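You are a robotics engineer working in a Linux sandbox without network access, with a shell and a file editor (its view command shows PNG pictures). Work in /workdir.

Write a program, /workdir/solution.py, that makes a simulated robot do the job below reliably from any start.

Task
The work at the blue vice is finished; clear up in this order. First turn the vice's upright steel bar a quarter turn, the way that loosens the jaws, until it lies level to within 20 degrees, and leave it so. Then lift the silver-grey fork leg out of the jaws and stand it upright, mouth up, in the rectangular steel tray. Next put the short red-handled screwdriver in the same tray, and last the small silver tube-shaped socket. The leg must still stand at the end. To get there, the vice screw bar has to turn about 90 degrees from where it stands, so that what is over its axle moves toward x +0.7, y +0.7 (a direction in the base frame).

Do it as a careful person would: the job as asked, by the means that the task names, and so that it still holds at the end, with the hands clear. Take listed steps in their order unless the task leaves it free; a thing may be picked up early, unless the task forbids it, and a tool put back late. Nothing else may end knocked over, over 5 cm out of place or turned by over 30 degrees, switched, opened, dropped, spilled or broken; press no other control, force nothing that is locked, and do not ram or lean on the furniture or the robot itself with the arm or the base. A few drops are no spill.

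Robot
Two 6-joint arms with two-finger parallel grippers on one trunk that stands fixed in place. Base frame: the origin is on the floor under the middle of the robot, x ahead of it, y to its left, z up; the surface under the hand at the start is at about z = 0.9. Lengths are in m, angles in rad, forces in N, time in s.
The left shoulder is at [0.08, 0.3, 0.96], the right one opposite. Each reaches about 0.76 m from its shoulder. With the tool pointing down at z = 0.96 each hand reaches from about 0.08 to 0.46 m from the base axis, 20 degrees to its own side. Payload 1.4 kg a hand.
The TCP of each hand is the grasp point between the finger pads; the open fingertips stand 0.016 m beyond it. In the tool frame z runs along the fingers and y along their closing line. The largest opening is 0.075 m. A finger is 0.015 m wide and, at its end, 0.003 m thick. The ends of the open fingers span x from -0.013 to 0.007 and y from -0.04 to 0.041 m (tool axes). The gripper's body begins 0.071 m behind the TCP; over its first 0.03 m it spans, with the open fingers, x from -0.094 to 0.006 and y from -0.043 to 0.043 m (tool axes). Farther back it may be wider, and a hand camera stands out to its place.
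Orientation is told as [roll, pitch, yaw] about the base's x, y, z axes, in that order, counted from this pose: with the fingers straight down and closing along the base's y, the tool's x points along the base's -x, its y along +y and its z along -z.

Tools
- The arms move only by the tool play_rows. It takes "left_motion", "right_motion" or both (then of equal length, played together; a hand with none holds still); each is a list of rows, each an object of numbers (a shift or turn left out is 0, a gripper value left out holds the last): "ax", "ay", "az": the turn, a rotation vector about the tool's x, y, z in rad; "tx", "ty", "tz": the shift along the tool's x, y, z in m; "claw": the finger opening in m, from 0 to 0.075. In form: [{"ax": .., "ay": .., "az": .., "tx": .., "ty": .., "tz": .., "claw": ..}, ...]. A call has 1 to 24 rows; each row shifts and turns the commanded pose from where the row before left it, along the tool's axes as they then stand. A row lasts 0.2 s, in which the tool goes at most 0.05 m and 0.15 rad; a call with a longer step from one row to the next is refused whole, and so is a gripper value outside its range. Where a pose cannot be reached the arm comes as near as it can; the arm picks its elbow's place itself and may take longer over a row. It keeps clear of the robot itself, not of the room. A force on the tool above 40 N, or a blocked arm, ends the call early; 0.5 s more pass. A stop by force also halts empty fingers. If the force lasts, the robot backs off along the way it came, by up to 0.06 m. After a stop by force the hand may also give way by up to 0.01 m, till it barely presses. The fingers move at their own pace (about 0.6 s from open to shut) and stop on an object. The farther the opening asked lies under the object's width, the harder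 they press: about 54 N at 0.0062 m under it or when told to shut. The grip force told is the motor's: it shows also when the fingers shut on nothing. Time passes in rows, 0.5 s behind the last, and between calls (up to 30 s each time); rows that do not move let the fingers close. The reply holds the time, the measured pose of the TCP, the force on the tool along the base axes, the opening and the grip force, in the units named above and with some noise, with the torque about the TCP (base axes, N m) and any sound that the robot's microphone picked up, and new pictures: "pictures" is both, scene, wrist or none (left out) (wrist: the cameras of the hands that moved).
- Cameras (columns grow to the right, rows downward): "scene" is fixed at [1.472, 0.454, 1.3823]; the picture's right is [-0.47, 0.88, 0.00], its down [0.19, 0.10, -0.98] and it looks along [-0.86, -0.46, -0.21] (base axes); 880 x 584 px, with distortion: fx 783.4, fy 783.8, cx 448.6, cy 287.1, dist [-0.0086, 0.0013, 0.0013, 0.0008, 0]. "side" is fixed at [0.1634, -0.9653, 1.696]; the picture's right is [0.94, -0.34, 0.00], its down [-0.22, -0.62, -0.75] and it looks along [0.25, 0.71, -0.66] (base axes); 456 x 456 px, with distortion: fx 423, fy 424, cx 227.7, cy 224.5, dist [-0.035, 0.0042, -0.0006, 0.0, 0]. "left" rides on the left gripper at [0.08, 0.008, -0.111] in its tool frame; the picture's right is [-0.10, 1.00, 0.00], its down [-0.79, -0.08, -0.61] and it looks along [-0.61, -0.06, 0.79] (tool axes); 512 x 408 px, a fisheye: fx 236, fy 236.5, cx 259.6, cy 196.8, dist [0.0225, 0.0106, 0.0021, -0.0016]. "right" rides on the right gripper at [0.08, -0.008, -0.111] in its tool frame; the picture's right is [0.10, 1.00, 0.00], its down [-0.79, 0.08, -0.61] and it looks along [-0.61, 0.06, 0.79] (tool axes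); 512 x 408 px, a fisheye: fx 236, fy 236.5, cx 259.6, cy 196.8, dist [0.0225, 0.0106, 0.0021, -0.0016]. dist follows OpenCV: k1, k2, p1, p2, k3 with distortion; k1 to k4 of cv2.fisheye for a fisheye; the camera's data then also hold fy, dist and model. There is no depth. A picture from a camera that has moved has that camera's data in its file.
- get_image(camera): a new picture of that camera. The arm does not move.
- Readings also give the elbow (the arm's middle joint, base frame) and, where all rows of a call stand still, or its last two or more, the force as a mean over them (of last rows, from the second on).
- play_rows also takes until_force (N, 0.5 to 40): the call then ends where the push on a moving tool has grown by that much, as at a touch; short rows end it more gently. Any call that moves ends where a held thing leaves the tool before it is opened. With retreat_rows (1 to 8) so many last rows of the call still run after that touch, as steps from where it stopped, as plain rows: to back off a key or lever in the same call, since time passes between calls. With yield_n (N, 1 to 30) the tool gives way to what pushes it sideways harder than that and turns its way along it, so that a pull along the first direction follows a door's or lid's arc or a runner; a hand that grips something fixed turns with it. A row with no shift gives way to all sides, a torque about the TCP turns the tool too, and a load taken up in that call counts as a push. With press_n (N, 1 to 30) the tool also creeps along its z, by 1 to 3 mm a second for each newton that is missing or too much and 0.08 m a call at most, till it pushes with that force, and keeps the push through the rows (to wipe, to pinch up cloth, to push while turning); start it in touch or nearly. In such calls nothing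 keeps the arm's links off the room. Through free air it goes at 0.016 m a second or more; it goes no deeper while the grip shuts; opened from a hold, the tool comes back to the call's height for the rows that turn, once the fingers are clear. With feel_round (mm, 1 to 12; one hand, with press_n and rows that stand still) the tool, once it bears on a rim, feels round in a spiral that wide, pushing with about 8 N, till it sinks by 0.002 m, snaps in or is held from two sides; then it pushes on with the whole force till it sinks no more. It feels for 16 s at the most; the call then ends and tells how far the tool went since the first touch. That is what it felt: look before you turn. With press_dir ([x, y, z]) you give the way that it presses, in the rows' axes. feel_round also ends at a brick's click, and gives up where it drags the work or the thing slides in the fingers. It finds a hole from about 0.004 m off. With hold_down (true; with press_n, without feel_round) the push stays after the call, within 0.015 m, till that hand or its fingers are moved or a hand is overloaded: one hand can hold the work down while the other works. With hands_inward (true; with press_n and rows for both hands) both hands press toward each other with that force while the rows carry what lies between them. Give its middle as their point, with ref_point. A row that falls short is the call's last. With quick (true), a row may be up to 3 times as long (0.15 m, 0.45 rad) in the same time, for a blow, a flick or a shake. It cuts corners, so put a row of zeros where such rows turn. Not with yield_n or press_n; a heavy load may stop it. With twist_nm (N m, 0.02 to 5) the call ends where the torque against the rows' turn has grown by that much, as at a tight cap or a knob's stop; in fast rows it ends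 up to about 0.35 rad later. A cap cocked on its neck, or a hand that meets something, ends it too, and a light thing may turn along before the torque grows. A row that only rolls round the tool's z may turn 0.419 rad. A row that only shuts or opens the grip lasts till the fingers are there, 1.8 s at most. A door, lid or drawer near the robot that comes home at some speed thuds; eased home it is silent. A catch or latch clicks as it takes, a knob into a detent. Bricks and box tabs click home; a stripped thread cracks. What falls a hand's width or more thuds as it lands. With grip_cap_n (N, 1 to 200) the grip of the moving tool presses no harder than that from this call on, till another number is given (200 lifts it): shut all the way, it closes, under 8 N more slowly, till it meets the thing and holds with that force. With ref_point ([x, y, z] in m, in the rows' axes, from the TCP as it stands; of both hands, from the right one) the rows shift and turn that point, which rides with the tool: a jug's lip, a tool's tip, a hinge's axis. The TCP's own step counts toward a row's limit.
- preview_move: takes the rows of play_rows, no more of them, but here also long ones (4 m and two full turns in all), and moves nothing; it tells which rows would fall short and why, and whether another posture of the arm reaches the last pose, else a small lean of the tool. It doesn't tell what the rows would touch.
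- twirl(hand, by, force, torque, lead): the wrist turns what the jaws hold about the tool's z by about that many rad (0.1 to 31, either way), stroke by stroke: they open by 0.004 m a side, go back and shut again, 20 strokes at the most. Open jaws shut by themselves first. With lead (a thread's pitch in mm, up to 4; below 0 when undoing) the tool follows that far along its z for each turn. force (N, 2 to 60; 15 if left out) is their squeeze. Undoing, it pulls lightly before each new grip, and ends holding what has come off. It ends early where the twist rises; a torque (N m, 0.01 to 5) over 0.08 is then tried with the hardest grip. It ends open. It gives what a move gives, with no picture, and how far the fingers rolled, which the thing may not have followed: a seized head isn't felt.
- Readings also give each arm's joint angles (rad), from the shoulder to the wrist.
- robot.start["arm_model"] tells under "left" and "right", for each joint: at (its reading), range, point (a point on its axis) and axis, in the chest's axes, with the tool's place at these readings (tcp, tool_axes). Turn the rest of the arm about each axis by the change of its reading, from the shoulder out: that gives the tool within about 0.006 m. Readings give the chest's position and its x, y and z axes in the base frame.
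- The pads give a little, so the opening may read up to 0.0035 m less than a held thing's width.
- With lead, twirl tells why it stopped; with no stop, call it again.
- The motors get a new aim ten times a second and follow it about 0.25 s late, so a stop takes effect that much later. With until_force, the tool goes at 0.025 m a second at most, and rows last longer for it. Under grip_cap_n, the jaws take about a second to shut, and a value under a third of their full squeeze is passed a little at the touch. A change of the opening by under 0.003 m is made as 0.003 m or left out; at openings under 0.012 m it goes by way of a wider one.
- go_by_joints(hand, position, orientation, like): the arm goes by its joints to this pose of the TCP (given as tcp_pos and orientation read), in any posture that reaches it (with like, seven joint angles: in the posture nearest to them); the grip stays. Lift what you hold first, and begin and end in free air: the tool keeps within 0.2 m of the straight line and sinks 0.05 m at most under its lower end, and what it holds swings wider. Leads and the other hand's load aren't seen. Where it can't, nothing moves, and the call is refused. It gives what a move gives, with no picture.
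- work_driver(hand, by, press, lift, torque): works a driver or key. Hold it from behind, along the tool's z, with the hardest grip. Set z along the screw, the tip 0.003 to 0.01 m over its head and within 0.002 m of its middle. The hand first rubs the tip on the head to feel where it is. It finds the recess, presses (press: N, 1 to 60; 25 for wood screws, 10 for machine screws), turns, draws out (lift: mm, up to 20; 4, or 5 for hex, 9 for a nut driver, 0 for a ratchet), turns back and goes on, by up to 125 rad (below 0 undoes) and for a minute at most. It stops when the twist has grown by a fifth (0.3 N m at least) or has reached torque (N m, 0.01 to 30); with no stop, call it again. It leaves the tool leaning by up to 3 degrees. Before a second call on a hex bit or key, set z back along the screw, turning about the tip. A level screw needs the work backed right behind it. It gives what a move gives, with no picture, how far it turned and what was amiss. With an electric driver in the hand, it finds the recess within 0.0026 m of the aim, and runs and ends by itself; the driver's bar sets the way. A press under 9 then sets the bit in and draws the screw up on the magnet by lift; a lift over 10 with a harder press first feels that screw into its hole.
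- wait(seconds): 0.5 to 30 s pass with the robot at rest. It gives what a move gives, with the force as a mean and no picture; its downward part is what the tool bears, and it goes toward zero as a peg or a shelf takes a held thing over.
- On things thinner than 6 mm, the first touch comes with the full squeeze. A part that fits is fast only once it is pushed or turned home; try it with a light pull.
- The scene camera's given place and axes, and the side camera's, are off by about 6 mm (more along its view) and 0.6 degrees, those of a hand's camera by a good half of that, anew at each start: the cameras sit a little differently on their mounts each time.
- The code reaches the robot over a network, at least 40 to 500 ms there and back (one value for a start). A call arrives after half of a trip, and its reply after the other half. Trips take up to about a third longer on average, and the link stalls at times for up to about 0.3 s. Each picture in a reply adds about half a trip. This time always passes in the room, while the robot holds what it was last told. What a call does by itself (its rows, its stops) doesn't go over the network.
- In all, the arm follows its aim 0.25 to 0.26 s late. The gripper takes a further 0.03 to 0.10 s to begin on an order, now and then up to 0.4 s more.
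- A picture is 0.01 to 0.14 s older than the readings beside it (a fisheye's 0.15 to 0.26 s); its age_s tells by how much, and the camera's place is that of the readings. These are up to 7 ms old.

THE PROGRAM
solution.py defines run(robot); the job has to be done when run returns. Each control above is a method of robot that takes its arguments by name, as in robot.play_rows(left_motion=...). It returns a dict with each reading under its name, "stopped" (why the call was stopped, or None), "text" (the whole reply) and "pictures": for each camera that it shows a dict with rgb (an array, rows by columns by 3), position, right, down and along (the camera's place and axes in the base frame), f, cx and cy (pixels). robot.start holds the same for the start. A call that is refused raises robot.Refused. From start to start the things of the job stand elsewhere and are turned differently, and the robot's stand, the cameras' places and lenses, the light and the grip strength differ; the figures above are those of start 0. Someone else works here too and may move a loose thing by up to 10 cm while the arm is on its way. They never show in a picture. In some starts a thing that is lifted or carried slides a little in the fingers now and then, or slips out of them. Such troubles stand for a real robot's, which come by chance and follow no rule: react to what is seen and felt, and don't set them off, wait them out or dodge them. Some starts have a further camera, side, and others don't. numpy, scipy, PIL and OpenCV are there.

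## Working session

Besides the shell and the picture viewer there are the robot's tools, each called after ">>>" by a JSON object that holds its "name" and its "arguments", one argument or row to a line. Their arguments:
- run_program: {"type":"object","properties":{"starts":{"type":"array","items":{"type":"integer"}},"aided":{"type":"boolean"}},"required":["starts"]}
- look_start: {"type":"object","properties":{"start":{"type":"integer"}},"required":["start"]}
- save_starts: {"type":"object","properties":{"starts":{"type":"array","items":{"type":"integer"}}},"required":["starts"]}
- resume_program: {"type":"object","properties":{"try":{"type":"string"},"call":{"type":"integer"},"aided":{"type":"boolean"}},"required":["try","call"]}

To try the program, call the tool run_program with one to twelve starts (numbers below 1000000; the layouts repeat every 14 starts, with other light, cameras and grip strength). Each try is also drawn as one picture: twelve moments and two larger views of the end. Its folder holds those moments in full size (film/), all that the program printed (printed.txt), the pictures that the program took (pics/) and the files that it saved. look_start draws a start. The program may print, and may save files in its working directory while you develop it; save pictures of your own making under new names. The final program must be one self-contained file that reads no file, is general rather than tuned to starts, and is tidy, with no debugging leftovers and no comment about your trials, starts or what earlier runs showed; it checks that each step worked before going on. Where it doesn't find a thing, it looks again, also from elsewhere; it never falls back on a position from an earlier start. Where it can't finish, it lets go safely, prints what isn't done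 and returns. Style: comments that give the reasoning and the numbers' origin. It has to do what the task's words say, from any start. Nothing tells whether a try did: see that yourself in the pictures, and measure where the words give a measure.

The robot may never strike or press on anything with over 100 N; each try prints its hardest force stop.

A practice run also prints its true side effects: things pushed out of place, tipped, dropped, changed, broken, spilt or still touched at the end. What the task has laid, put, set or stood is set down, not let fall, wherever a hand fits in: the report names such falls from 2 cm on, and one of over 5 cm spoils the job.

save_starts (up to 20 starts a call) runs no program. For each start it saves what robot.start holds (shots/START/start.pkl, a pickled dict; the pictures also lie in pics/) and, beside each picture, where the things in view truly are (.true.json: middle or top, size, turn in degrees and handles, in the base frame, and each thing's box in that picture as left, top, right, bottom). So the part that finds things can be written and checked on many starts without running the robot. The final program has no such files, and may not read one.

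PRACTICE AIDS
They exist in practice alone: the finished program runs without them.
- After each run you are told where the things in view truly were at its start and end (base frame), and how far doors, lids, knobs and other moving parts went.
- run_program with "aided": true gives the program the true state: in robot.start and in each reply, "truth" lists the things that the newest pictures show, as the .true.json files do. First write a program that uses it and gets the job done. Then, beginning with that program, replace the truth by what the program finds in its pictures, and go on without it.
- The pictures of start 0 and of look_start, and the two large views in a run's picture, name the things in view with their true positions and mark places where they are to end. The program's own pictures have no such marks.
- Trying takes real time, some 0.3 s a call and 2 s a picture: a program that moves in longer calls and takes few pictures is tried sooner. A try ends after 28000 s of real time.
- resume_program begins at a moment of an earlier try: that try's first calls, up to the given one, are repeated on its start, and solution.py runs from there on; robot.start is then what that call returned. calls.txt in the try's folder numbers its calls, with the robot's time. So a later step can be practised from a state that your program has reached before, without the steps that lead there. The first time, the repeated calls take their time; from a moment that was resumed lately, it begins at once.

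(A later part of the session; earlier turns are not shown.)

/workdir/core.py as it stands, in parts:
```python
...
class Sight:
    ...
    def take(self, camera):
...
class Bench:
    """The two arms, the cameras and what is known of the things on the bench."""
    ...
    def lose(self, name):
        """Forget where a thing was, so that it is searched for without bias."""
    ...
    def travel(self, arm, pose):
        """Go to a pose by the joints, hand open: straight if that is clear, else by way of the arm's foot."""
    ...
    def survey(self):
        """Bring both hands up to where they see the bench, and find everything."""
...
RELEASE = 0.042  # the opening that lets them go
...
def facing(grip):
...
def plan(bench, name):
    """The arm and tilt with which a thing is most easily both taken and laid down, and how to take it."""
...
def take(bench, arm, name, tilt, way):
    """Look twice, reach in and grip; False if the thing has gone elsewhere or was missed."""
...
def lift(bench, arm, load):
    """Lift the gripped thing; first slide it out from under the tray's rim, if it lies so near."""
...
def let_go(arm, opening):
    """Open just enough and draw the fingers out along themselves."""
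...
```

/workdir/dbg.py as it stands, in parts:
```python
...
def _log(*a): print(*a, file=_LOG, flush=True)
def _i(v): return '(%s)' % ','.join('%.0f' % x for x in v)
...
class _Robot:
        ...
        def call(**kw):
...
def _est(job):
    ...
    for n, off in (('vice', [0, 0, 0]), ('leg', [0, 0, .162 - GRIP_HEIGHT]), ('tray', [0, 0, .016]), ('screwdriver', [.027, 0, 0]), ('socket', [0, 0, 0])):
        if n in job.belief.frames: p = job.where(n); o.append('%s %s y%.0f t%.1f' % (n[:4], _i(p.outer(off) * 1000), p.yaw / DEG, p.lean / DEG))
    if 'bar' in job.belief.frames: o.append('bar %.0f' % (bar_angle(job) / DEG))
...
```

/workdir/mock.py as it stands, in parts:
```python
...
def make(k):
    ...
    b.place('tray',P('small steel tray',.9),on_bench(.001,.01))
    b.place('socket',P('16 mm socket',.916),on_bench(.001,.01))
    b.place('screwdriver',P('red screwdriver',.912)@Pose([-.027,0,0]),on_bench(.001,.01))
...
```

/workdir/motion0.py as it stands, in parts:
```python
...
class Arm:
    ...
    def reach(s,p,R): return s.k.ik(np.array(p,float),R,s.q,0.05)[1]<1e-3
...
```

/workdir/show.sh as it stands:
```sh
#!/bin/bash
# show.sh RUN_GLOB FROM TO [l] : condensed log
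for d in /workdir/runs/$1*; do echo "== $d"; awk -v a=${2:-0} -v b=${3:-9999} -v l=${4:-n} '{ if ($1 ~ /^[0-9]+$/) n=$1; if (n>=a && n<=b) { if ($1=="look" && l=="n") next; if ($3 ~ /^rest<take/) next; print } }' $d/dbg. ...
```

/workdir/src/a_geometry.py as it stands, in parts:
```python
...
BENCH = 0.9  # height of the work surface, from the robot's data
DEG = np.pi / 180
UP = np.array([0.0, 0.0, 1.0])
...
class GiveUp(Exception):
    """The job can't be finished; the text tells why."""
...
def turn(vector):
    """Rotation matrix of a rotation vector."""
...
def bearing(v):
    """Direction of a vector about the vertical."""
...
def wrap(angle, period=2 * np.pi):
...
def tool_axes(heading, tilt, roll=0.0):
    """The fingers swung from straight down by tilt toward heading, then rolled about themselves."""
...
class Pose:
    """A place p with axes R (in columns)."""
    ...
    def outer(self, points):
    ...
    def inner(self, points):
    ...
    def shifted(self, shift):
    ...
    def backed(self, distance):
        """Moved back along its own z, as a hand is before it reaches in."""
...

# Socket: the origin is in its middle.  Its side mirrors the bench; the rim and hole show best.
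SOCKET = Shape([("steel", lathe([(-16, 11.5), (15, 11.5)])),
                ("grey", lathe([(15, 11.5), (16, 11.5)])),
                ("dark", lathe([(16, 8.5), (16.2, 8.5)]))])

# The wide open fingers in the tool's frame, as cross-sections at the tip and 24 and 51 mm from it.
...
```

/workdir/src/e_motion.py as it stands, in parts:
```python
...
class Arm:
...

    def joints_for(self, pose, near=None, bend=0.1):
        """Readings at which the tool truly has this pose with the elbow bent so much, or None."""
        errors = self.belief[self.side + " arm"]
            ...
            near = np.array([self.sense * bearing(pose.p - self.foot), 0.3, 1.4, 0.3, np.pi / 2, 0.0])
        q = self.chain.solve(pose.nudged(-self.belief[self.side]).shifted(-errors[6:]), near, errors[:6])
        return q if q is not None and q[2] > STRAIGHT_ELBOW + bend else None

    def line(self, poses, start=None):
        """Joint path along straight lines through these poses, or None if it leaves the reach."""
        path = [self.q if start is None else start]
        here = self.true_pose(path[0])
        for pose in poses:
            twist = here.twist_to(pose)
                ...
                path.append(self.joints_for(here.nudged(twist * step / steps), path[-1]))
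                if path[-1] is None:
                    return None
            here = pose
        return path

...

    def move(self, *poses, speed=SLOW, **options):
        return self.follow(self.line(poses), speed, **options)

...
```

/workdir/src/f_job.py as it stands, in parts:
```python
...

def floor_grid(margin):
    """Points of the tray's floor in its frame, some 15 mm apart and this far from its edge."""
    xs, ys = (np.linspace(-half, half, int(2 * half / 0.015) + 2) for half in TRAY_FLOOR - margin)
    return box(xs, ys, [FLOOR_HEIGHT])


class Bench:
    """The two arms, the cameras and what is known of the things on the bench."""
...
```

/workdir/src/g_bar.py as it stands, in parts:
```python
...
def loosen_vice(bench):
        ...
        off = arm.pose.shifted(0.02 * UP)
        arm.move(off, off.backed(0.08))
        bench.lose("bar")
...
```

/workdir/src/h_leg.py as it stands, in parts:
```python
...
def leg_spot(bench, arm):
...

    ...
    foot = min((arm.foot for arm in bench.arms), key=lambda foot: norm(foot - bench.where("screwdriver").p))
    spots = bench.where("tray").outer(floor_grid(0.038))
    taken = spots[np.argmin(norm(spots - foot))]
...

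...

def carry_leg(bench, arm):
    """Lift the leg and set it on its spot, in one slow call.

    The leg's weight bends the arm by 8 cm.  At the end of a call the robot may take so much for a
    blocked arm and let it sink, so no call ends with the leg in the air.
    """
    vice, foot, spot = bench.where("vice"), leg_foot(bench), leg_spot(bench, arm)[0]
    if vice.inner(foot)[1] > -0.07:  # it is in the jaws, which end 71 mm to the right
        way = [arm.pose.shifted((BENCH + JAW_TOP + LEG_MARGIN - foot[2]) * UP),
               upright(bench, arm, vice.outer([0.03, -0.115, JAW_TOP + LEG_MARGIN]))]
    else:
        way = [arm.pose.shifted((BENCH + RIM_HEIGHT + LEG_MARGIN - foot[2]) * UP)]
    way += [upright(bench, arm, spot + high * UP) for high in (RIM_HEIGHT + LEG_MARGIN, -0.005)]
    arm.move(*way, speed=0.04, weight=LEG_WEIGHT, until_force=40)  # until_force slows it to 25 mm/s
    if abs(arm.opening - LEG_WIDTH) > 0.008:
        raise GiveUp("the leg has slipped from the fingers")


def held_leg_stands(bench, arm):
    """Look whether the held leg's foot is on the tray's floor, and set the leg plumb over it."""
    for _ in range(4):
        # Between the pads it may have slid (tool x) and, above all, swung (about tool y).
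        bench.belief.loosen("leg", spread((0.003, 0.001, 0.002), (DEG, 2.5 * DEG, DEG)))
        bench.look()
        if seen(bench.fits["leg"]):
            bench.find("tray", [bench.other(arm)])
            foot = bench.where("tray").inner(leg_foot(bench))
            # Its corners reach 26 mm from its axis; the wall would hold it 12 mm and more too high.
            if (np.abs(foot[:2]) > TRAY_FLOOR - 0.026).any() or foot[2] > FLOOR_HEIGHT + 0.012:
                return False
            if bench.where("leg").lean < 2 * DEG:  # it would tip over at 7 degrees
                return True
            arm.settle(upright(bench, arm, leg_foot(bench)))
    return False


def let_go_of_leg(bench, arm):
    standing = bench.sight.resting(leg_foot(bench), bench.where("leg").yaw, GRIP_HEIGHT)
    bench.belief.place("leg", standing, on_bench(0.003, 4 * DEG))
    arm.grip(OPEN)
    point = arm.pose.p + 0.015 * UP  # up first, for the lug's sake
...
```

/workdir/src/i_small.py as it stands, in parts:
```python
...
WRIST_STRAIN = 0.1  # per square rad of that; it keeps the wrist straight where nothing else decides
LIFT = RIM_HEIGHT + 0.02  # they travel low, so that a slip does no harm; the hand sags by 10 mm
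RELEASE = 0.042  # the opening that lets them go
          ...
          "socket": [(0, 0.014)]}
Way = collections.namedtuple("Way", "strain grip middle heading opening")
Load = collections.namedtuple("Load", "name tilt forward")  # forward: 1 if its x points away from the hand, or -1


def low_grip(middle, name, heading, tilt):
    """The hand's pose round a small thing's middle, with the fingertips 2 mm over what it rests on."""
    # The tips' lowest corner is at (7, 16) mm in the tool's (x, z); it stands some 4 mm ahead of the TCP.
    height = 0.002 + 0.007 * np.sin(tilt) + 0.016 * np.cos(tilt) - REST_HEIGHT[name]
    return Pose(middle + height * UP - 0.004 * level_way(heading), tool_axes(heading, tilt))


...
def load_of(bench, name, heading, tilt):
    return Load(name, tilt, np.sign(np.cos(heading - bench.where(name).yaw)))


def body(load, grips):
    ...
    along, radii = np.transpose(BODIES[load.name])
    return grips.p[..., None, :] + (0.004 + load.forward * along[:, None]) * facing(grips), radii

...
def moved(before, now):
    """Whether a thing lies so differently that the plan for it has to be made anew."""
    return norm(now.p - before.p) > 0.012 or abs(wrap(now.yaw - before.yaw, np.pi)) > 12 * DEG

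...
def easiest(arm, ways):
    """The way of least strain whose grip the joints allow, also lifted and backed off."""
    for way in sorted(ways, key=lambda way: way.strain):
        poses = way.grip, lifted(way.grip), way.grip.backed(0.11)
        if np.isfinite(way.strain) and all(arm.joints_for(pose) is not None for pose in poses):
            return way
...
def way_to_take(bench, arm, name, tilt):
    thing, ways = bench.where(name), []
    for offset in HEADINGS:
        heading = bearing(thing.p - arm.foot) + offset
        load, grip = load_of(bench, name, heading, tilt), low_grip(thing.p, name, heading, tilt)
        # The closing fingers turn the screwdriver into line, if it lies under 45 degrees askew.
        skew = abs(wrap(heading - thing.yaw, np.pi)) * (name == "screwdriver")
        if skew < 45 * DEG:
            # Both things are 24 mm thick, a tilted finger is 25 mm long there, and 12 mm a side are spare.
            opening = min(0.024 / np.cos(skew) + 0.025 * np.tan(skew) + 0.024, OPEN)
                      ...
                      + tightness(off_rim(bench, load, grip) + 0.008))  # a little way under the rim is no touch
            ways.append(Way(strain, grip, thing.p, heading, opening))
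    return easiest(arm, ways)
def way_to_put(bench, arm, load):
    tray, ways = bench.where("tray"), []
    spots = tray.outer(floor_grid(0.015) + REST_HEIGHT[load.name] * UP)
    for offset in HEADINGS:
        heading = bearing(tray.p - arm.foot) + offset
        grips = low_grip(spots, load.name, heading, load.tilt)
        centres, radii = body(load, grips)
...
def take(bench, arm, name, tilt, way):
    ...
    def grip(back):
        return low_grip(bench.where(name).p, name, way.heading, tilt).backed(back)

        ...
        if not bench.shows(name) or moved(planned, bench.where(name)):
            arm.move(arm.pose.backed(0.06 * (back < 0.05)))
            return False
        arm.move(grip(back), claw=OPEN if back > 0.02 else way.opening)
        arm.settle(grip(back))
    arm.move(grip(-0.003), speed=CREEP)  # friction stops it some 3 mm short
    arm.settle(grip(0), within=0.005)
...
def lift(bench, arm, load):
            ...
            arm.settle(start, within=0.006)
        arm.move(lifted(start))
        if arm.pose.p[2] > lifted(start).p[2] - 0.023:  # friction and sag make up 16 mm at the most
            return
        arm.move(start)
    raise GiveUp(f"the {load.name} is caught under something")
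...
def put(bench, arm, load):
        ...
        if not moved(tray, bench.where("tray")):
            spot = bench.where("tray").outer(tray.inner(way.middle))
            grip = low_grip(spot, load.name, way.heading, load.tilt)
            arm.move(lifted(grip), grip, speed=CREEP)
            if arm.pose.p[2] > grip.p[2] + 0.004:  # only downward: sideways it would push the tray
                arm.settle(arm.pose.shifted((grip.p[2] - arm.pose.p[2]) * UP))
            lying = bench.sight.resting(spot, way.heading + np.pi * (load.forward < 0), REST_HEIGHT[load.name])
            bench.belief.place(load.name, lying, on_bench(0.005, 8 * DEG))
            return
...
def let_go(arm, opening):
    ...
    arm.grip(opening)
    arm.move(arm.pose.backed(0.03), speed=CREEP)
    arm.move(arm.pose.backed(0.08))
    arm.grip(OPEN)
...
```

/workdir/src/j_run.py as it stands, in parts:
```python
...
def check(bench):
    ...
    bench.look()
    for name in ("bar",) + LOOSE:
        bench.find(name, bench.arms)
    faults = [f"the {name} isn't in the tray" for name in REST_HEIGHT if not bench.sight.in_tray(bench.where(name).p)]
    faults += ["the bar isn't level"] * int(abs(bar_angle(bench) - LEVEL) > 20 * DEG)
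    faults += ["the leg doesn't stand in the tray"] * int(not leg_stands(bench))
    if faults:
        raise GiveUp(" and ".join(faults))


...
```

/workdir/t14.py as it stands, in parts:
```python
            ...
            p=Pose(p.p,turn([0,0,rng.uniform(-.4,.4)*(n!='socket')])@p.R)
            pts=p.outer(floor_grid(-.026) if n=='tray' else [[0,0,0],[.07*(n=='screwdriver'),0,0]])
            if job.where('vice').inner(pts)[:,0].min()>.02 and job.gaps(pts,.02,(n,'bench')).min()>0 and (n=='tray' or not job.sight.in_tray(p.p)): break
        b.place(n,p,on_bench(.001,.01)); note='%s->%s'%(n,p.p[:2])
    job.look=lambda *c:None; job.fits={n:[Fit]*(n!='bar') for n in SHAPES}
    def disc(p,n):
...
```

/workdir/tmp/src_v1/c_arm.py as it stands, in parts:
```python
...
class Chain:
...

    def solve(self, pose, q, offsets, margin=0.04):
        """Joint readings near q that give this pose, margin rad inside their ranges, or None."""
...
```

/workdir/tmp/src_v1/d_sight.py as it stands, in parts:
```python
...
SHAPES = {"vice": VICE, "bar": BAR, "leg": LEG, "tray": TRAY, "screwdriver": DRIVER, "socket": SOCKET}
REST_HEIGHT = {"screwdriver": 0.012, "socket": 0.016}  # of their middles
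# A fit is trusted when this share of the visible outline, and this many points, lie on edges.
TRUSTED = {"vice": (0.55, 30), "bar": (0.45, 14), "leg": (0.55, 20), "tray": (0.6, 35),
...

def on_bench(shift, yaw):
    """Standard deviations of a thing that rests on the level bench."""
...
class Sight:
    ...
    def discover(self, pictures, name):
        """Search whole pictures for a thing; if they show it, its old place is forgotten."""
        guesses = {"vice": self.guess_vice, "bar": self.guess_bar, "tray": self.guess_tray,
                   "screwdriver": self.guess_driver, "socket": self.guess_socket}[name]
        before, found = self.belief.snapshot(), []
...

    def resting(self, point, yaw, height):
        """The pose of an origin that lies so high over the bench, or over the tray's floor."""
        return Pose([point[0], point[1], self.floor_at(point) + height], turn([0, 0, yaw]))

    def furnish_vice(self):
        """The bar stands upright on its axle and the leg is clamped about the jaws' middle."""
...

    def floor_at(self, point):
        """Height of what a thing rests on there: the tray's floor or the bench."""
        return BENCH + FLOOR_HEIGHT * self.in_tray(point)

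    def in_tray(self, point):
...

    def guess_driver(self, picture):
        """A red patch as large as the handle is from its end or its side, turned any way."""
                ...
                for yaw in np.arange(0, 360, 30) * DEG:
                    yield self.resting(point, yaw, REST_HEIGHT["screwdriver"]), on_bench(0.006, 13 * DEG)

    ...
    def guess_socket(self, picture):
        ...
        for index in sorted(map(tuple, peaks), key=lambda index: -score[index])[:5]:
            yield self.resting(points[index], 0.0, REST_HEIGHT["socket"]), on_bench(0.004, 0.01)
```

```bash
cd /workdir
cp -r src tmp/src_v2
python - <<'EOF'
def sub(path, old, new, n=1):
    s=open(path).read(); assert s.count(old)>=1,(path,old); open(path,'w').write(s.replace(old,new) if n==0 else s.replace(old,new,n))
# socket along x
sub('src/a_geometry.py','''# Socket: the origin is in its middle.  Its side mirrors the bench; the rim and hole show best.
SOCKET = Shape([("steel", lathe([(-16, 11.5), (15, 11.5)])),
                ("grey", lathe([(15, 11.5), (16, 11.5)])),
                ("dark", lathe([(16, 8.5), (16.2, 8.5)]))])
''','''# Socket: the origin is in its middle, x runs to its mouth.  Its side mirrors the bench, so the rim
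# and the hole show best.
SOCKET = Shape([("steel", lathe_x([(-16, 11.5), (15, 11.5)], 20)),
                ("grey", lathe_x([(15, 11.5), (16, 11.5)], 20)),
                ("dark", lathe_x([(16, 8.5), (16.2, 8.5)], 20))])

# How the small things rest: the height of their middles, and their axes at a yaw of zero.
LYING, STANDING = Pose(0.012 * UP), Pose(0.016 * UP, turn([0, -90 * DEG, 0]))
''')
sub('src/c_arm.py','def solve(self, pose, q, offsets, margin=0.04):','def solve(self, pose, q, offsets, margin):')
sub('src/d_sight.py','''REST_HEIGHT = {"screwdriver": 0.012, "socket": 0.016}  # of their middles
''','')
sub('src/d_sight.py','''        guesses = {"vice": self.guess_vice, "bar": self.guess_bar, "tray": self.guess_tray,
                   "screwdriver": self.guess_driver, "socket": self.guess_socket}[name]''','''        guesses = {"vice": self.guess_vice, "bar": self.guess_bar, "leg": self.guess_leg, "tray": self.guess_tray,
                   "screwdriver": self.guess_driver, "socket": self.guess_socket}[name]''')
sub('src/d_sight.py','''    def resting(self, point, yaw, height):
        """The pose of an origin that lies so high over the bench, or over the tray's floor."""
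        return Pose([point[0], point[1], self.floor_at(point) + height], turn([0, 0, yaw]))

''','')
sub('src/d_sight.py','''    def floor_at(self, point):
        """Height of what a thing rests on there: the tray's floor or the bench."""
        return BENCH + FLOOR_HEIGHT * self.in_tray(point)
''','''    def ground(self, point, yaw=0.0):
        """The level pose under a point on what a thing rests on there: vice, tray or bench."""
        height = SLIDE_TOP if self.in_jaws(point) else FLOOR_HEIGHT * self.in_tray(point)
        return Pose([point[0], point[1], BENCH + height], turn([0, 0, yaw]))

    def in_jaws(self, point):
        """Whether a point is over the gap between the jaws, which are 142 mm long."""
        return (np.abs(self.belief.pose("vice").inner(point)[:2]) < (0.02, 0.071)).all()
''')
sub('src/d_sight.py','''    def guess_driver(self, picture):''','''    def guess_leg(self, _):
        """The leg upright in the jaws or anywhere in the tray, turned about as it was clamped."""
        vice = self.belief.pose("vice")
        for point in np.r_[[vice.p], self.belief.pose("tray").outer(floor_grid(0.03, 0.04))]:
            yield self.ground(point, vice.yaw).shifted(GRIP_HEIGHT * UP), on_bench(0.012, 25 * DEG)

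    def guess_driver(self, picture):''')
sub('src/d_sight.py','yield self.resting(point, yaw, REST_HEIGHT["screwdriver"]), on_bench(0.006, 13 * DEG)','yield self.ground(point, yaw) @ LYING, on_bench(0.006, 13 * DEG)')
sub('src/d_sight.py','''            yield self.resting(points[index], 0.0, REST_HEIGHT["socket"]), on_bench(0.004, 0.01)''','''            yield self.ground(points[index]) @ STANDING, on_bench(0.004, 0.01)''')
sub('src/d_sight.py','''def on_bench(shift, yaw):''','''def floor_grid(margin, step):
    """Points of the tray's floor in its frame, at most step apart and this far from its edge."""
    xs, ys = (np.linspace(-half, half, int(2 * half / step) + 2) for half in TRAY_FLOOR - margin)
    return box(xs, ys, [FLOOR_HEIGHT])


def on_bench(shift, yaw):''')
sub('src/f_job.py','''def floor_grid(margin):
    """Points of the tray's floor in its frame, some 15 mm apart and this far from its edge."""
    xs, ys = (np.linspace(-half, half, int(2 * half / 0.015) + 2) for half in TRAY_FLOOR - margin)
    return box(xs, ys, [FLOOR_HEIGHT])


''','')
# motion
sub('src/e_motion.py','''    def joints_for(self, pose, near=None, bend=0.1):
        """Readings at which the tool truly has this pose with the elbow bent so much, or None."""''','''    def joints_for(self, pose, near=None, slack=0.03):
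        """Readings at which the tool truly has this pose with so many rad left in all joints, or None."""''')
sub('src/e_motion.py','''near, errors[:6])
        return q if q is not None and q[2] > STRAIGHT_ELBOW + bend else None

    def line(self, poses, start=None):
        """Joint path along straight lines through these poses, or None if it leaves the reach."""
        path = [self.q if start is None else start]
        here = self.true_pose(path[0])
''','''near, errors[:6], slack)
        return q if q is not None and q[2] > STRAIGHT_ELBOW + slack else None

    def line(self, poses, partly=False):
        """Joint path along straight lines through these poses; if it leaves the reach, None or the part before."""
        path, here = [self.q], self.pose
''')
sub('src/e_motion.py','''                if path[-1] is None:
                    return None
''','''                if path[-1] is None:
                    return path[:-1] if partly else None
''')
sub('src/e_motion.py','''    def move(self, *poses, speed=SLOW, **options):
        return self.follow(self.line(poses), speed, **options)''','''    def move(self, *poses, speed=SLOW, partly=False, **options):
        return self.follow(self.line(poses, partly), speed, **options)''')
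sub('src/g_bar.py','arm.move(off, off.backed(0.08))','arm.move(off, off.backed(0.08), partly=True)')
sub('src/h_leg.py','floor_grid(0.038)','floor_grid(0.038, 0.015)')
sub('src/j_run.py','''    for name in ("bar",) + LOOSE:
        bench.find(name, bench.arms)
    faults = [f"the {name} isn't in the tray" for name in REST_HEIGHT if not bench.sight.in_tray(bench.where(name).p)]
    faults += ["the bar isn't level"] * int(abs(bar_angle(bench) - LEVEL) > 20 * DEG)
    faults += ["the leg doesn't stand in the tray"] * int(not leg_stands(bench))
    if faults:
        raise GiveUp(" and ".join(faults))
''','''    for name in ("bar", "tray", "leg", "screwdriver", "socket"):
        bench.find(name, bench.arms)
    if abs(bar_angle(bench) - LEVEL) > 20 * DEG:
        raise GiveUp("the bar isn't level")
    for name in ("leg", "screwdriver", "socket"):
        if not bench.sight.in_tray(bench.where(name).p):
            raise GiveUp(f"the {name} isn't in the tray")
''')
# leg
s=open('src/h_leg.py').read()
i=s.index('def carry_leg'); 
s=s[:i]+'''def carry_leg(bench, arm):
    """Lift the leg and set it on its spot, in one slow call.

    The leg's weight bends the arm by 8 cm.  At the end of a call the robot may take so much for a
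    blocked arm and let it sink, so no call ends with the leg in the air.
    """
    vice, foot, spot = bench.where("vice"), leg_foot(bench), leg_spot(bench, arm)[0]
    if bench.sight.in_jaws(foot):
        way = [arm.pose.shifted((BENCH + JAW_TOP + LEG_MARGIN - foot[2]) * UP),
               upright(bench, arm, vice.outer([0.03, -0.115, JAW_TOP + LEG_MARGIN]))]  # past the jaws' right end
    else:
        way = [arm.pose.shifted((BENCH + RIM_HEIGHT + LEG_MARGIN - foot[2]) * UP)]
    way += [upright(bench, arm, spot + high * UP) for high in (RIM_HEIGHT + LEG_MARGIN, -0.005)]
    arm.move(*way, speed=0.04, weight=LEG_WEIGHT, until_force=40)  # until_force slows it to 25 mm/s


def holds_leg(arm):
    """The tube is 39 mm thick, and 49 at the flare if it has slid."""
    return LEG_WIDTH - 0.008 < arm.opening < LEG_WIDTH + 0.012


def held_leg_stands(bench, arm):
    """Look whether the held leg's foot is on the tray's floor, and set the leg plumb over it."""
    for _ in range(4):
        # Between the pads it may have slid (tool x) and, above all, swung (about tool y).
        bench.belief.loosen("leg", spread((0.003, 0.001, 0.002), (DEG, 2.5 * DEG, DEG)))
        bench.look()
        if seen(bench.fits["leg"]):
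            bench.find("tray", [bench.other(arm)])
            foot = bench.where("tray").inner(leg_foot(bench))
            # Its corners reach 26 mm from its axis; the wall would hold it 12 mm and more too high.
            if (np.abs(foot[:2]) > TRAY_FLOOR - 0.026).any() or foot[2] > FLOOR_HEIGHT + 0.012:
                return False
            if bench.where("leg").lean < 2 * DEG:  # it would tip over at 7 degrees
                return True
            arm.settle(upright(bench, arm, leg_foot(bench)))
    return False


def let_go_of_leg(bench, arm):
    """Open and draw back; the leg is then expected to stand under where it was held."""
    standing = bench.sight.ground(leg_foot(bench), bench.where("leg").yaw).shifted(GRIP_HEIGHT * UP)
    bench.belief.place("leg", standing, on_bench(0.003 if holds_leg(arm) else 0.01, 4 * DEG))
    arm.grip(OPEN)
    point = arm.pose.p + 0.015 * UP  # up first, for the lug's sake
    arm.move(leg_grip(arm, point, 0.005), leg_grip(arm, point, 0.09), speed=CREEP, partly=True)


def stand_leg(bench):
    """Stand the leg in the tray; if it slips and lands on its foot, take it again."""
    def spare(arm):
        top = bench.where("leg").p + (JAW_TOP - SLIDE_TOP + LEG_MARGIN) * UP
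        return min(leg_reach(arm, top), leg_spot(bench, arm)[1])

    for _ in range(5):
        for name in ("tray", "leg"):
            bench.find(name, bench.arms)
        if bench.sight.in_tray(leg_foot(bench)):
            return
        arm = max(bench.arms, key=spare)
        if spare(arm) < 0:
            raise GiveUp("neither arm reaches both the leg and the tray")
        bench.watch(bench.other(arm), "tray")
        grip_leg(bench, arm)
        try:
            bench.look()
            bench.find("tray", [bench.other(arm)])
            for _ in range(3):
                carry_leg(bench, arm)
                if not holds_leg(arm) or held_leg_stands(bench, arm):
                    break
        finally:  # between the calls the leg always rests on its foot
            let_go_of_leg(bench, arm)
        bench.watch(arm, "tray")
        bench.look()
    raise GiveUp("the leg doesn't get into the tray")
'''
open('src/h_leg.py','w').write(s)
# small
p='src/i_small.py'
sub(p,'''LIFT = RIM_HEIGHT + 0.02  # they travel low, so that a slip does no harm; the hand sags by 10 mm''','''LIFT = RIM_HEIGHT + 0.017  # they travel low, so that a slip does no harm''')
sub(p,'''Way = collections.namedtuple("Way", "strain grip middle heading opening")
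Load = collections.namedtuple("Load", "name tilt forward")  # forward: 1 if its x points away from the hand, or -1


def low_grip(middle, name, heading, tilt):
    """The hand's pose round a small thing's middle, with the fingertips 2 mm over what it rests on."""
    # The tips' lowest corner is at (7, 16) mm in the tool's (x, z); it stands some 4 mm ahead of the TCP.
    height = 0.002 + 0.007 * np.sin(tilt) + 0.016 * np.cos(tilt) - REST_HEIGHT[name]
    return Pose(middle + height * UP - 0.004 * level_way(heading), tool_axes(heading, tilt))
''','''Way = collections.namedtuple("Way", "strain grip spot heading opening")
# A thing in the hand: rest is its pose on the ground when the hand's heading is zero.
Load = collections.namedtuple("Load", "name tilt rest")


def low_grip(spot, heading, tilt):
    """The hand's pose round a small thing that rests on this spot, with the fingertips 2 mm over it."""
    # The tips' lowest corner is at (7, 16) mm in the tool's (x, z); it stands some 4 mm ahead of the TCP.
    height = 0.002 + 0.007 * np.sin(tilt) + 0.016 * np.cos(tilt)
    return Pose(spot + height * UP - 0.004 * level_way(heading), tool_axes(heading, tilt))
''')
sub(p,'''    return Load(name, tilt, np.sign(np.cos(heading - bench.where(name).yaw)))
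''','''    """The closing fingers turn a lying thing into line, pointing toward the hand or away from it."""
    axis = bench.where(name).R[:, 0]
    if axis[2] > 0.7:
        return Load(name, tilt, STANDING)
    return Load(name, tilt, LYING.nudged(np.r_[0, 0, 0, np.pi * (axis @ level_way(heading) < 0) * UP]))
''')
sub(p,'(0.004 + load.forward * along[:, None])','(0.004 + load.rest.R[0, 0] * along[:, None])')
sub(p,'''or abs(wrap(now.yaw - before.yaw, np.pi)) > 12 * DEG''','''or abs(now.R[:, 0] @ before.R[:, 0]) < np.cos(12 * DEG)''')
sub(p,'''    """The way of least strain whose grip the joints allow, also lifted and backed off."""''','''    """The way of least strain whose grip the joints allow with 7 degrees to spare, also lifted and backed off."""''')
sub(p,'all(arm.joints_for(pose) is not None for pose in poses)','all(arm.joints_for(pose, slack=7 * DEG) is not None for pose in poses)')
sub(p,'''    thing, ways = bench.where(name), []
    for offset in HEADINGS:
        heading = bearing(thing.p - arm.foot) + offset
        load, grip = load_of(bench, name, heading, tilt), low_grip(thing.p, name, heading, tilt)
        # The closing fingers turn the screwdriver into line, if it lies under 45 degrees askew.
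        skew = abs(wrap(heading - thing.yaw, np.pi)) * (name == "screwdriver")
        if skew < 45 * DEG:
''','''    thing, ways = bench.where(name), []
    spot = bench.sight.ground(thing.p).p
    for offset in HEADINGS:
        heading = bearing(spot - arm.foot) + offset
        load, grip = load_of(bench, name, heading, tilt), low_grip(spot, heading, tilt)
        skew = np.arcsin(min(abs(thing.R[:, 0] @ grip.R[:, 1]), 1))
        if skew < 45 * DEG:  # else the fingers wouldn't turn it into line
''')
sub(p,'ways.append(Way(strain, grip, thing.p, heading, opening))','ways.append(Way(strain, grip, spot, heading, opening))')
sub(p,'spots = tray.outer(floor_grid(0.015) + REST_HEIGHT[load.name] * UP)','spots = tray.outer(floor_grid(0.015, 0.015))')
sub(p,'grips = low_grip(spots, load.name, heading, load.tilt)','grips = low_grip(spots, heading, load.tilt)')
sub(p,'return low_grip(bench.where(name).p, name, way.heading, tilt).backed(back)','return low_grip(bench.sight.ground(bench.where(name).p).p, way.heading, tilt).backed(back)')
sub(p,'''            arm.move(arm.pose.backed(0.06 * (back < 0.05)))
            return False
        arm.move(grip(back), claw=OPEN if back > 0.02 else way.opening)
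        arm.settle(grip(back))
    arm.move(grip(-0.003), speed=CREEP)  # friction stops it some 3 mm short''','''            arm.move(arm.pose.backed(0.06 * (back < 0.05)), partly=True)
            return False
        arm.move(grip(back), claw=OPEN if back > 0.02 else way.opening, partly=True)
        arm.settle(grip(back))
    arm.move(grip(-0.003), speed=CREEP, partly=True)  # friction stops it some 3 mm short''')
sub(p,'''        arm.move(lifted(start))
        if arm.pose.p[2] > lifted(start).p[2] - 0.023:  # friction and sag make up 16 mm at the most
            return
''','''        arm.move(lifted(start).shifted(0.007 * UP), partly=True)  # friction and sag keep it 7 to 16 mm low
        if arm.pose.p[2] > lifted(start).p[2] - 0.016 or not holds(arm):
            return
''')
sub(p,'''            spot = bench.where("tray").outer(tray.inner(way.middle))
            grip = low_grip(spot, load.name, way.heading, load.tilt)
            arm.move(lifted(grip), grip, speed=CREEP)
''','''            spot = bench.where("tray").outer(tray.inner(way.spot))
            grip = low_grip(spot, way.heading, load.tilt)
            arm.move(lifted(grip), grip, speed=CREEP, partly=True)
''')
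sub(p,'''            lying = bench.sight.resting(spot, way.heading + np.pi * (load.forward < 0), REST_HEIGHT[load.name])
            bench.belief.place(load.name, lying, on_bench(0.005, 8 * DEG))''','''            bench.belief.place(load.name, bench.sight.ground(spot, way.heading) @ load.rest, on_bench(0.005, 8 * DEG))''')
sub(p,'''    arm.move(arm.pose.backed(0.03), speed=CREEP)
    arm.move(arm.pose.backed(0.08))''','''    arm.move(arm.pose.backed(0.03), speed=CREEP, partly=True)
    arm.move(arm.pose.backed(0.08), partly=True)''')
sub('mock.py',"P('16 mm socket',.916)","P('16 mm socket',.9)@STANDING")
sub('t14.py',"floor_grid(-.026)","floor_grid(-.026,.015)")
sub('t14.py',"job.fits={n:[Fit]*(n!='bar') for n in SHAPES}","job.fits={n:[Fit]*(n!='bar') for n in SHAPES}")
sub('dbg.py',"p.yaw / DEG, p.lean / DEG))","p.yaw / DEG, p.lean / DEG) if n != 'socket' else 'sock %s %s' % (_i(p.p * 1000), 'up' if p.R[2, 0] > .7 else 'y%.0f' % (p.yaw / DEG)))")
EOF
./build.sh && python t14.py 0 0 1 | tr '\n' ';'
```

```text
0 ok 49 19;1 ok 51 19;2 ok 51 20;3 ok 51 17;4 ok 51 19;5 ok 52 18;6 ok 52 18;7 ok 52 19;8 ok 51 18;9 ok 52 18;10 ok 51 17;11 ok 52 17;12 ok 51 18;13 ok 52 19;
```

```bash
cd /workdir && cat > exp_drop.py <<'EOF'

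# experiment: drop the socket so that it lies, and photograph it
def _run(robot):
    bench = Bench(robot); bench.survey()
    for rep in range(3):
        name = 'socket'
        arm, tilt, way = plan(bench, name)
        bench.watch(bench.other(arm), 'tray')
        if take(bench, arm, name, tilt, way):
            load = load_of(bench, name, way.heading, tilt); bench.lose(name)
            lift(bench, arm, load)
            if rep == 0:
                arm.move(Pose(arm.pose.p - .02 * UP - .07 * facing(arm.pose), tool_axes(way.heading, tilt - 42 * DEG)), partly=True)
            else:
                arm.move(Pose(arm.pose.p + .03 * level_way(rep * 2.), tool_axes(way.heading + (-1) ** rep * .6, tilt)), partly=True)
            let_go(arm, RELEASE)
        bench.look()
        r = robot.get_image(camera='right'); r2 = robot.get_image(camera='scene')
        ts = [t for t in r['truth'] + r2['truth'] if t['name'] == '16 mm socket']; _log('SOCK', ts)
        bench.watch(arm, 'tray'); bench.look()
        if not ts: return
        t = ts[0]
        bench.belief.place(name, bench.sight.ground(np.array(t['centre']), 0.) @ STANDING, on_bench(.003, .1))
        bench.travel(arm, low_grip(bench.sight.ground(np.array(t['centre'])).p, bearing(np.array(t['centre']) - arm.foot), 40 * DEG).backed(.11)); bench.lose(name); bench.look()
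        return
EOF
cat core.py dbg.py exp_drop.py > solution.py
```

```text
(no output)
```

>>> {"name": "run_program", "arguments": {
  "starts": [4,9,2],
  "aided": true
}}

```text
start 4: the program ran to its end; ended at 80 s after 40 calls; force stops 0; side effects: socket on the floor; picture: runs/015_start4/film.png
truly, at the start (base frame, m): vice screw bar middle [0.389, 0.27, 0.946], turned to 2250.0 degrees (shut 0.0, open 200.0); fork leg middle [0.481, 0.27, 1.124], turned 0.0 degrees; small steel tray top [0.662, 0.03, 0.904], turned -107.0 degrees; red screwdriver middle [0.557, -0.359, 0.912], turned -50.0 degrees; small steel tray middle [0.662, 0.03, 0.916], turned -107.0 degrees; 16 mm socket middle [0.559, -0.233, 0.916], turned -97.0 degrees; vice jaw middle [0.464, 0.27, 0.97], slid to 0.0375 (shut 0.0, open 0.08); oil bottle cap middle [0.46, 0.68, 0.935], turned -20.0 degrees; fork oil bottle middle [0.46, 0.68, 0.845], turned -20.0 degrees; new oil seal middle [0.17, 0.63, 0.755], turned 0.0 degrees; open grease tub middle [0.58, 0.68, 0.768], turned 0.0 degrees; new oil seal middle [0.12, 0.63, 0.755], turned 0.0 degrees; dust seal middle [0.175, 0.69, 0.756], turned 0.0 degrees; dust seal middle [0.12, 0.69, 0.756], turned 0.0 degrees; fork cap bolt middle [0.17, 0.745, 0.761], turned 0.0 degrees; left workbench drawer middle [0.695, -0.021, 0.778], slid to 0.0 (shut 0.0, open 0.415)
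truly, at the end (base frame, m): vice screw bar middle [0.389, 0.27, 0.946], turned to 2250.0 degrees (shut 0.0, open 200.0); fork leg middle [0.481, 0.27, 1.124], turned 0.0 degrees; small steel tray top [0.662, 0.03, 0.904], turned -107.0 degrees; red screwdriver middle [0.557, -0.359, 0.912], turned -50.0 degrees; small steel tray middle [0.662, 0.03, 0.916], turned -107.0 degrees; 16 mm socket middle [-0.054, 0.625, 0.012], turned -90.0 degrees; vice jaw middle [0.464, 0.27, 0.97], slid to 0.0375 (shut 0.0, open 0.08)
truly, parts that move: vice screw bar turns from 0 (shut) to 200 (open) degrees: 2250 at the start, 2250 to 2250 on the way, 2250 at the end; vice jaw slides from 0 (shut) to 80 (open) mm: 37.5 at the start, 37.5 to 37.5 on the way, 37.5 at the end; left workbench drawer slides from 0 (shut) to 415 (open) mm: 0 at the start, 0 to 0 on the way, 0 at the end; spare battery release key turns from 0 (shut) to 12 (open) degrees: -0 at the start, -0 to -0 on the way, -0 at the end
in run
    try: _run(_Robot(robot))
         ~~~~^^^^^^^^^^^^^^^
  File "solution.py", line 1655, in _run
    bench.travel(arm, low_grip(bench.sight.ground(np.array(t['centre'])).p, bearing(np.array(t['centre']) - arm.foot), 40 * DEG).backed(.11)); bench.lose(name); bench.look()
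    ~~~~~~~~~~~~^^^^^^^^^^^^^^^^^^^^^^^^^^^^^^^^^^^^^^^^^^^^^^^^^^^^^^^^^^^^^^^^^^^^^^^^^^^^^^^^^^^^^^^^^^^^^^^^^^^^^^^^^^^^^^^^^^^^^^^^^^^^^
  File "solution.py", line 1058, in travel
    raise GiveUp(f"the {arm.side} arm can't reach where it has to go")
<run_path>.GiveUp: the right arm can't reach where it has to go

start 9: the program ran to its end; ended at 76 s after 41 calls; force stops 0; side effects: socket on the floor; picture: runs/015_start9/film.png
truly, at the start (base frame, m): vice screw bar middle [0.339, 0.27, 0.946], turned to 2250.0 degrees (shut 0.0, open 200.0); fork leg middle [0.431, 0.27, 1.124], turned 0.0 degrees; small steel tray top [0.55, 0.001, 0.904], turned 93.0 degrees; red screwdriver middle [0.629, -0.224, 0.912], turned 33.0 degrees; small steel tray middle [0.55, 0.001, 0.916], turned 93.0 degrees; 16 mm socket middle [0.479, -0.231, 0.916], turned -51.0 degrees; vice jaw middle [0.414, 0.27, 0.97], slid to 0.0375 (shut 0.0, open 0.08); oil bottle cap middle [0.41, 0.68, 0.935], turned -20.0 degrees; fork oil bottle middle [0.41, 0.68, 0.845], turned -20.0 degrees; open grease tub middle [0.53, 0.68, 0.768], turned 0.0 degrees; new oil seal middle [0.12, 0.63, 0.755], turned 0.0 degrees; degreaser bottle trigger middle [0.643, 0.68, 0.975], turned to -0.0 degrees (shut 0.0, open 20.0); dust seal middle [0.125, 0.69, 0.756], turned 0.0 degrees; new oil seal middle [0.07, 0.63, 0.755], turned 0.0 degrees; degreaser bottle middle [0.68, 0.68, 0.885], turned 0.0 degrees; dust seal middle [0.07, 0.69, 0.756], turned 0.0 degrees
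truly, at the end (base frame, m): vice screw bar middle [0.339, 0.27, 0.946], turned to 2250.0 degrees (shut 0.0, open 200.0); fork leg middle [0.431, 0.27, 1.124], turned 0.0 degrees; small steel tray top [0.55, 0.001, 0.904], turned 93.0 degrees; red screwdriver middle [0.629, -0.224, 0.912], turned 33.0 degrees; small steel tray middle [0.55, 0.001, 0.916], turned 93.0 degrees; vice jaw middle [0.414, 0.27, 0.97], slid to 0.0375 (shut 0.0, open 0.08)
truly, parts that move: vice screw bar turns from 0 (shut) to 200 (open) degrees: 2250 at the start, 2250 to 2250 on the way, 2250 at the end; vice jaw slides from 0 (shut) to 80 (open) mm: 37.5 at the start, 37.5 to 37.5 on the way, 37.5 at the end; degreaser bottle trigger turns from 0 (shut) to 20 (open) degrees: -0 at the start, -0 to -0 on the way, -0 at the end; left workbench drawer slides from 0 (shut) to 415 (open) mm: 0 at the start, 0 to 0 on the way, 0 at the end

start 2: the program ran to its end; ended at 72 s after 44 calls; force stops 0; side effects: none; picture: runs/015_start2/film.png
truly, at the start (base frame, m): vice screw bar middle [0.431, -0.049, 0.946], turned to 2250.0 degrees (shut 0.0, open 200.0); fork leg middle [0.496, -0.114, 1.124], turned -45.0 degrees; small steel tray top [0.486, -0.392, 0.904], turned 28.0 degrees; red screwdriver middle [0.319, -0.563, 0.912], turned -19.0 degrees; small steel tray middle [0.486, -0.392, 0.916], turned 28.0 degrees; 16 mm socket middle [0.163, -0.694, 0.916], turned 70.0 degrees; spare battery middle [0.424, -0.707, 0.97], turned -135.0 degrees; battery charger middle [0.424, -0.707, 0.926], turned -135.0 degrees; spare battery release key middle [0.386, -0.745, 0.959], turned to -0.0 degrees (shut 0.0, open 12.0); left workbench drawer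 middle [0.442, -0.471, 0.778], slid to 0.0 (shut 0.0, open 0.415); new oil seal middle [0.495, 0.396, 0.755], turned -45.0 degrees; new oil seal middle [0.53, 0.361, 0.755], turned -45.0 degrees; dust seal middle [0.537, 0.438, 0.756], turned -45.0 degrees; dust seal middle [0.576, 0.4, 0.756], turned -45.0 degrees; fork cap bolt middle [0.576, 0.477, 0.761], turned -45.0 degrees; fork cap bolt middle [0.612, 0.442, 0.761], turned -45.0 degrees
truly, at the end (base frame, m): vice screw bar middle [0.431, -0.049, 0.946], turned to 2250.0 degrees (shut 0.0, open 200.0); fork leg middle [0.496, -0.114, 1.124], turned -45.0 degrees; small steel tray top [0.486, -0.392, 0.904], turned 28.0 degrees; red screwdriver middle [0.319, -0.563, 0.912], turned -19.0 degrees; small steel tray middle [0.486, -0.392, 0.916], turned 28.0 degrees; 16 mm socket middle [0.133, -0.597, 0.916], turned 70.0 degrees; spare battery release key middle [0.386, -0.745, 0.959], turned to -0.0 degrees (shut 0.0, open 12.0); spare battery middle [0.424, -0.707, 0.97], turned -135.0 degrees; battery charger middle [0.424, -0.707, 0.926], turned -135.0 degrees; wire brush middle [0.038, -0.874, 0.92], turned -45.0 degrees; left workbench drawer middle [0.442, -0.471, 0.778], slid to 0.0 (shut 0.0, open 0.415); vice jaw middle [0.484, -0.102, 0.97], slid to 0.0375 (shut 0.0, open 0.08)
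truly, parts that move: vice screw bar turns from 0 (shut) to 200 (open) degrees: 2250 at the start, 2250 to 2250 on the way, 2250 at the end; spare battery release key turns from 0 (shut) to 12 (open) degrees: -0 at the start, -0 to -0 on the way, -0 at the end; left workbench drawer slides from 0 (shut) to 415 (open) mm: 0 at the start, 0 to 0 on the way, 0 at the end; vice jaw slides from 0 (shut) to 80 (open) mm: 37.5 at the start, 37.5 to 37.5 on the way, 37.5 at the end; right workbench drawer slides from 0 (shut) to 415 (open) mm: 0 at the start, 0 to 0 on the way, 0 at the end
```

```bash
cd /workdir && ./show.sh 015_start4 22 40 | grep -v EST | cut -c1-200; ./show.sh 015_start9 24 41 | grep -v EST | cut -c1-200;  ls runs/015_start4/film
```

```text
== /workdir/runs/015_start4
 22 r take<_run n8 true (552,-233,919) lag (4,0,-3) [-0.1 -0.   0.2] w47.9 el1.89  
 23 r grip<take n1 true (553,-233,918) lag (3,-0,-3) [ 0.1 -0.   0.1] w22.1 el1.88  
 24 r lift<_run n8 true (528,-235,962) lag (3,2,13) [ 0.3 -1.7 -0.1] w22.1 el1.85  
 25 r _run<_run_code n19 true (457,-236,943) lag (1,1,-1) [ 0.2 -0.  -0.3] w22.1 el1.26  
 26 r grip<let_go n1 true (457,-235,943) lag (1,0,-1) [ 0.2 -0.  -0.3] w42.2 el1.26  {'heard': 'thud, thud, thud'}
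 27 r let_go<_run n10 true (453,-235,969) lag (-0,0,4) [ 0.2 -0.6 -0.1] w42.2 el1.16  {'heard': 'thud, thud'}
 28 r let_go<_run n6 true (448,-236,1008) lag (0,1,0) [ 0.   0.2 -0.1] w42.2 el0.99  
 29 r grip<let_go n1 true (448,-236,1008) lag (-0,2,-0) [0.  0.4 0. ] w75.1 el0.99  
      TRUTH socket (-54, 625, 12, -90.0, 90)
SOCK [{'name': '16 mm socket', 'centre': [-0.054, 0.625, 0.012], 'size': [0.023, 0.023, 0.032], 'yaw': -90.0, 'tilt': 90, 'foot_top_z': [-0.004, 0.028]}, {'name': '16 mm socket', 'centre': [-0.054, 0.
 36 r travel<watch n10 true (227,-211,1101) lag (-0,2,-2) [-0.  -0.3  0.8] w75.1 el1.80  
Traceback (most recent call last):
  File "solution.py", line 1629, in run
    try: _run(_Robot(robot))
         ~~~~^^^^^^^^^^^^^^^
  File "solution.py", line 1655, in _run
    bench.travel(arm, low_grip(bench.sight.ground(np.array(t['centre'])).p, bearing(np.array(t['centre']) - arm.foot), 40 * DEG).backed(.11)); bench.lose(name); bench.look()
    ~~~~~~~~~~~~^^^^^^^^^^^^^^^^^^^^^^^^^^^^^^^^^^^^^^^^^^^^^^^^^^^^^^^^^^^^^^^^^^^^^^^^^^^^^^^^^^^^^^^^^^^^^^^^^^^^^^^^^^^^^^^^^^^^^^^^^^^^^
  File "solution.py", line 1058, in travel
    raise GiveUp(f"the {arm.side} arm can't reach where it has to go")
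<run_path>.GiveUp: the right arm can't reach where it has to go

END cpu 21 vice (479,268,900) y0 t0.0; leg (479,268,1124) y0 t0.0; tray (660,29,915) y73 t0.2; scre (557,-359,912) y-50 t0.0; sock (-54,625,916) up; bar 0
== /workdir/runs/015_start9
 24 r grip<take n1 true (483,-233,919) lag (2,0,-2) [ 0.1 -0.3  0.2] w21.8 el1.85  
 25 r lift<_run n8 true (459,-237,966) lag (2,1,9) [ 0.2 -1.3  0. ] w21.8 el1.79  
 26 r _run<_run_code n19 true (389,-248,947) lag (0,0,-1) [0.1 0.4 0. ] w21.8 el1.31  
 27 r grip<let_go n1 true (390,-248,947) lag (0,1,-1) [0.1 0.4 0.1] w41.8 el1.31  {'heard': 'thud'}
 28 r let_go<_run n3 true (389,-248,947) lag (0,0,-1) [ 0. -0. -0.] w41.8 el1.31  {'heard': 'thud, thud, thud'}
 29 r let_go<_run n3 true (389,-247,948) lag (-0,-0,-0) [-0.1  0.1 -0.1] w41.8 el1.31  
 30 r grip<let_go n1 true (389,-247,948) lag (-0,-0,-0) [-0.1  0.1 -0.1] w74.8 el1.31  
      TRUTH socket (-396, -370, 12, -81.0, 90)
SOCK []
 37 r travel<watch n10 true (223,-200,1101) lag (-0,-1,-1) [-0.2 -0.2 -0.4] w74.8 el1.80  
END cpu 22 vice (439,268,900) y0 t0.1; leg (438,269,1124) y0 t0.2; tray (558,-1,916) y93 t0.3; scre (638,-225,912) y33 t0.0; bar 1
00_0s.png
01_7s.png
02_30s.png
03_34s.png
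04_40s.png
05_41s.png
06_52s.png
07_59s.png
08_66s.png
09_69s.png
10_77s.png
11_80s.png
```

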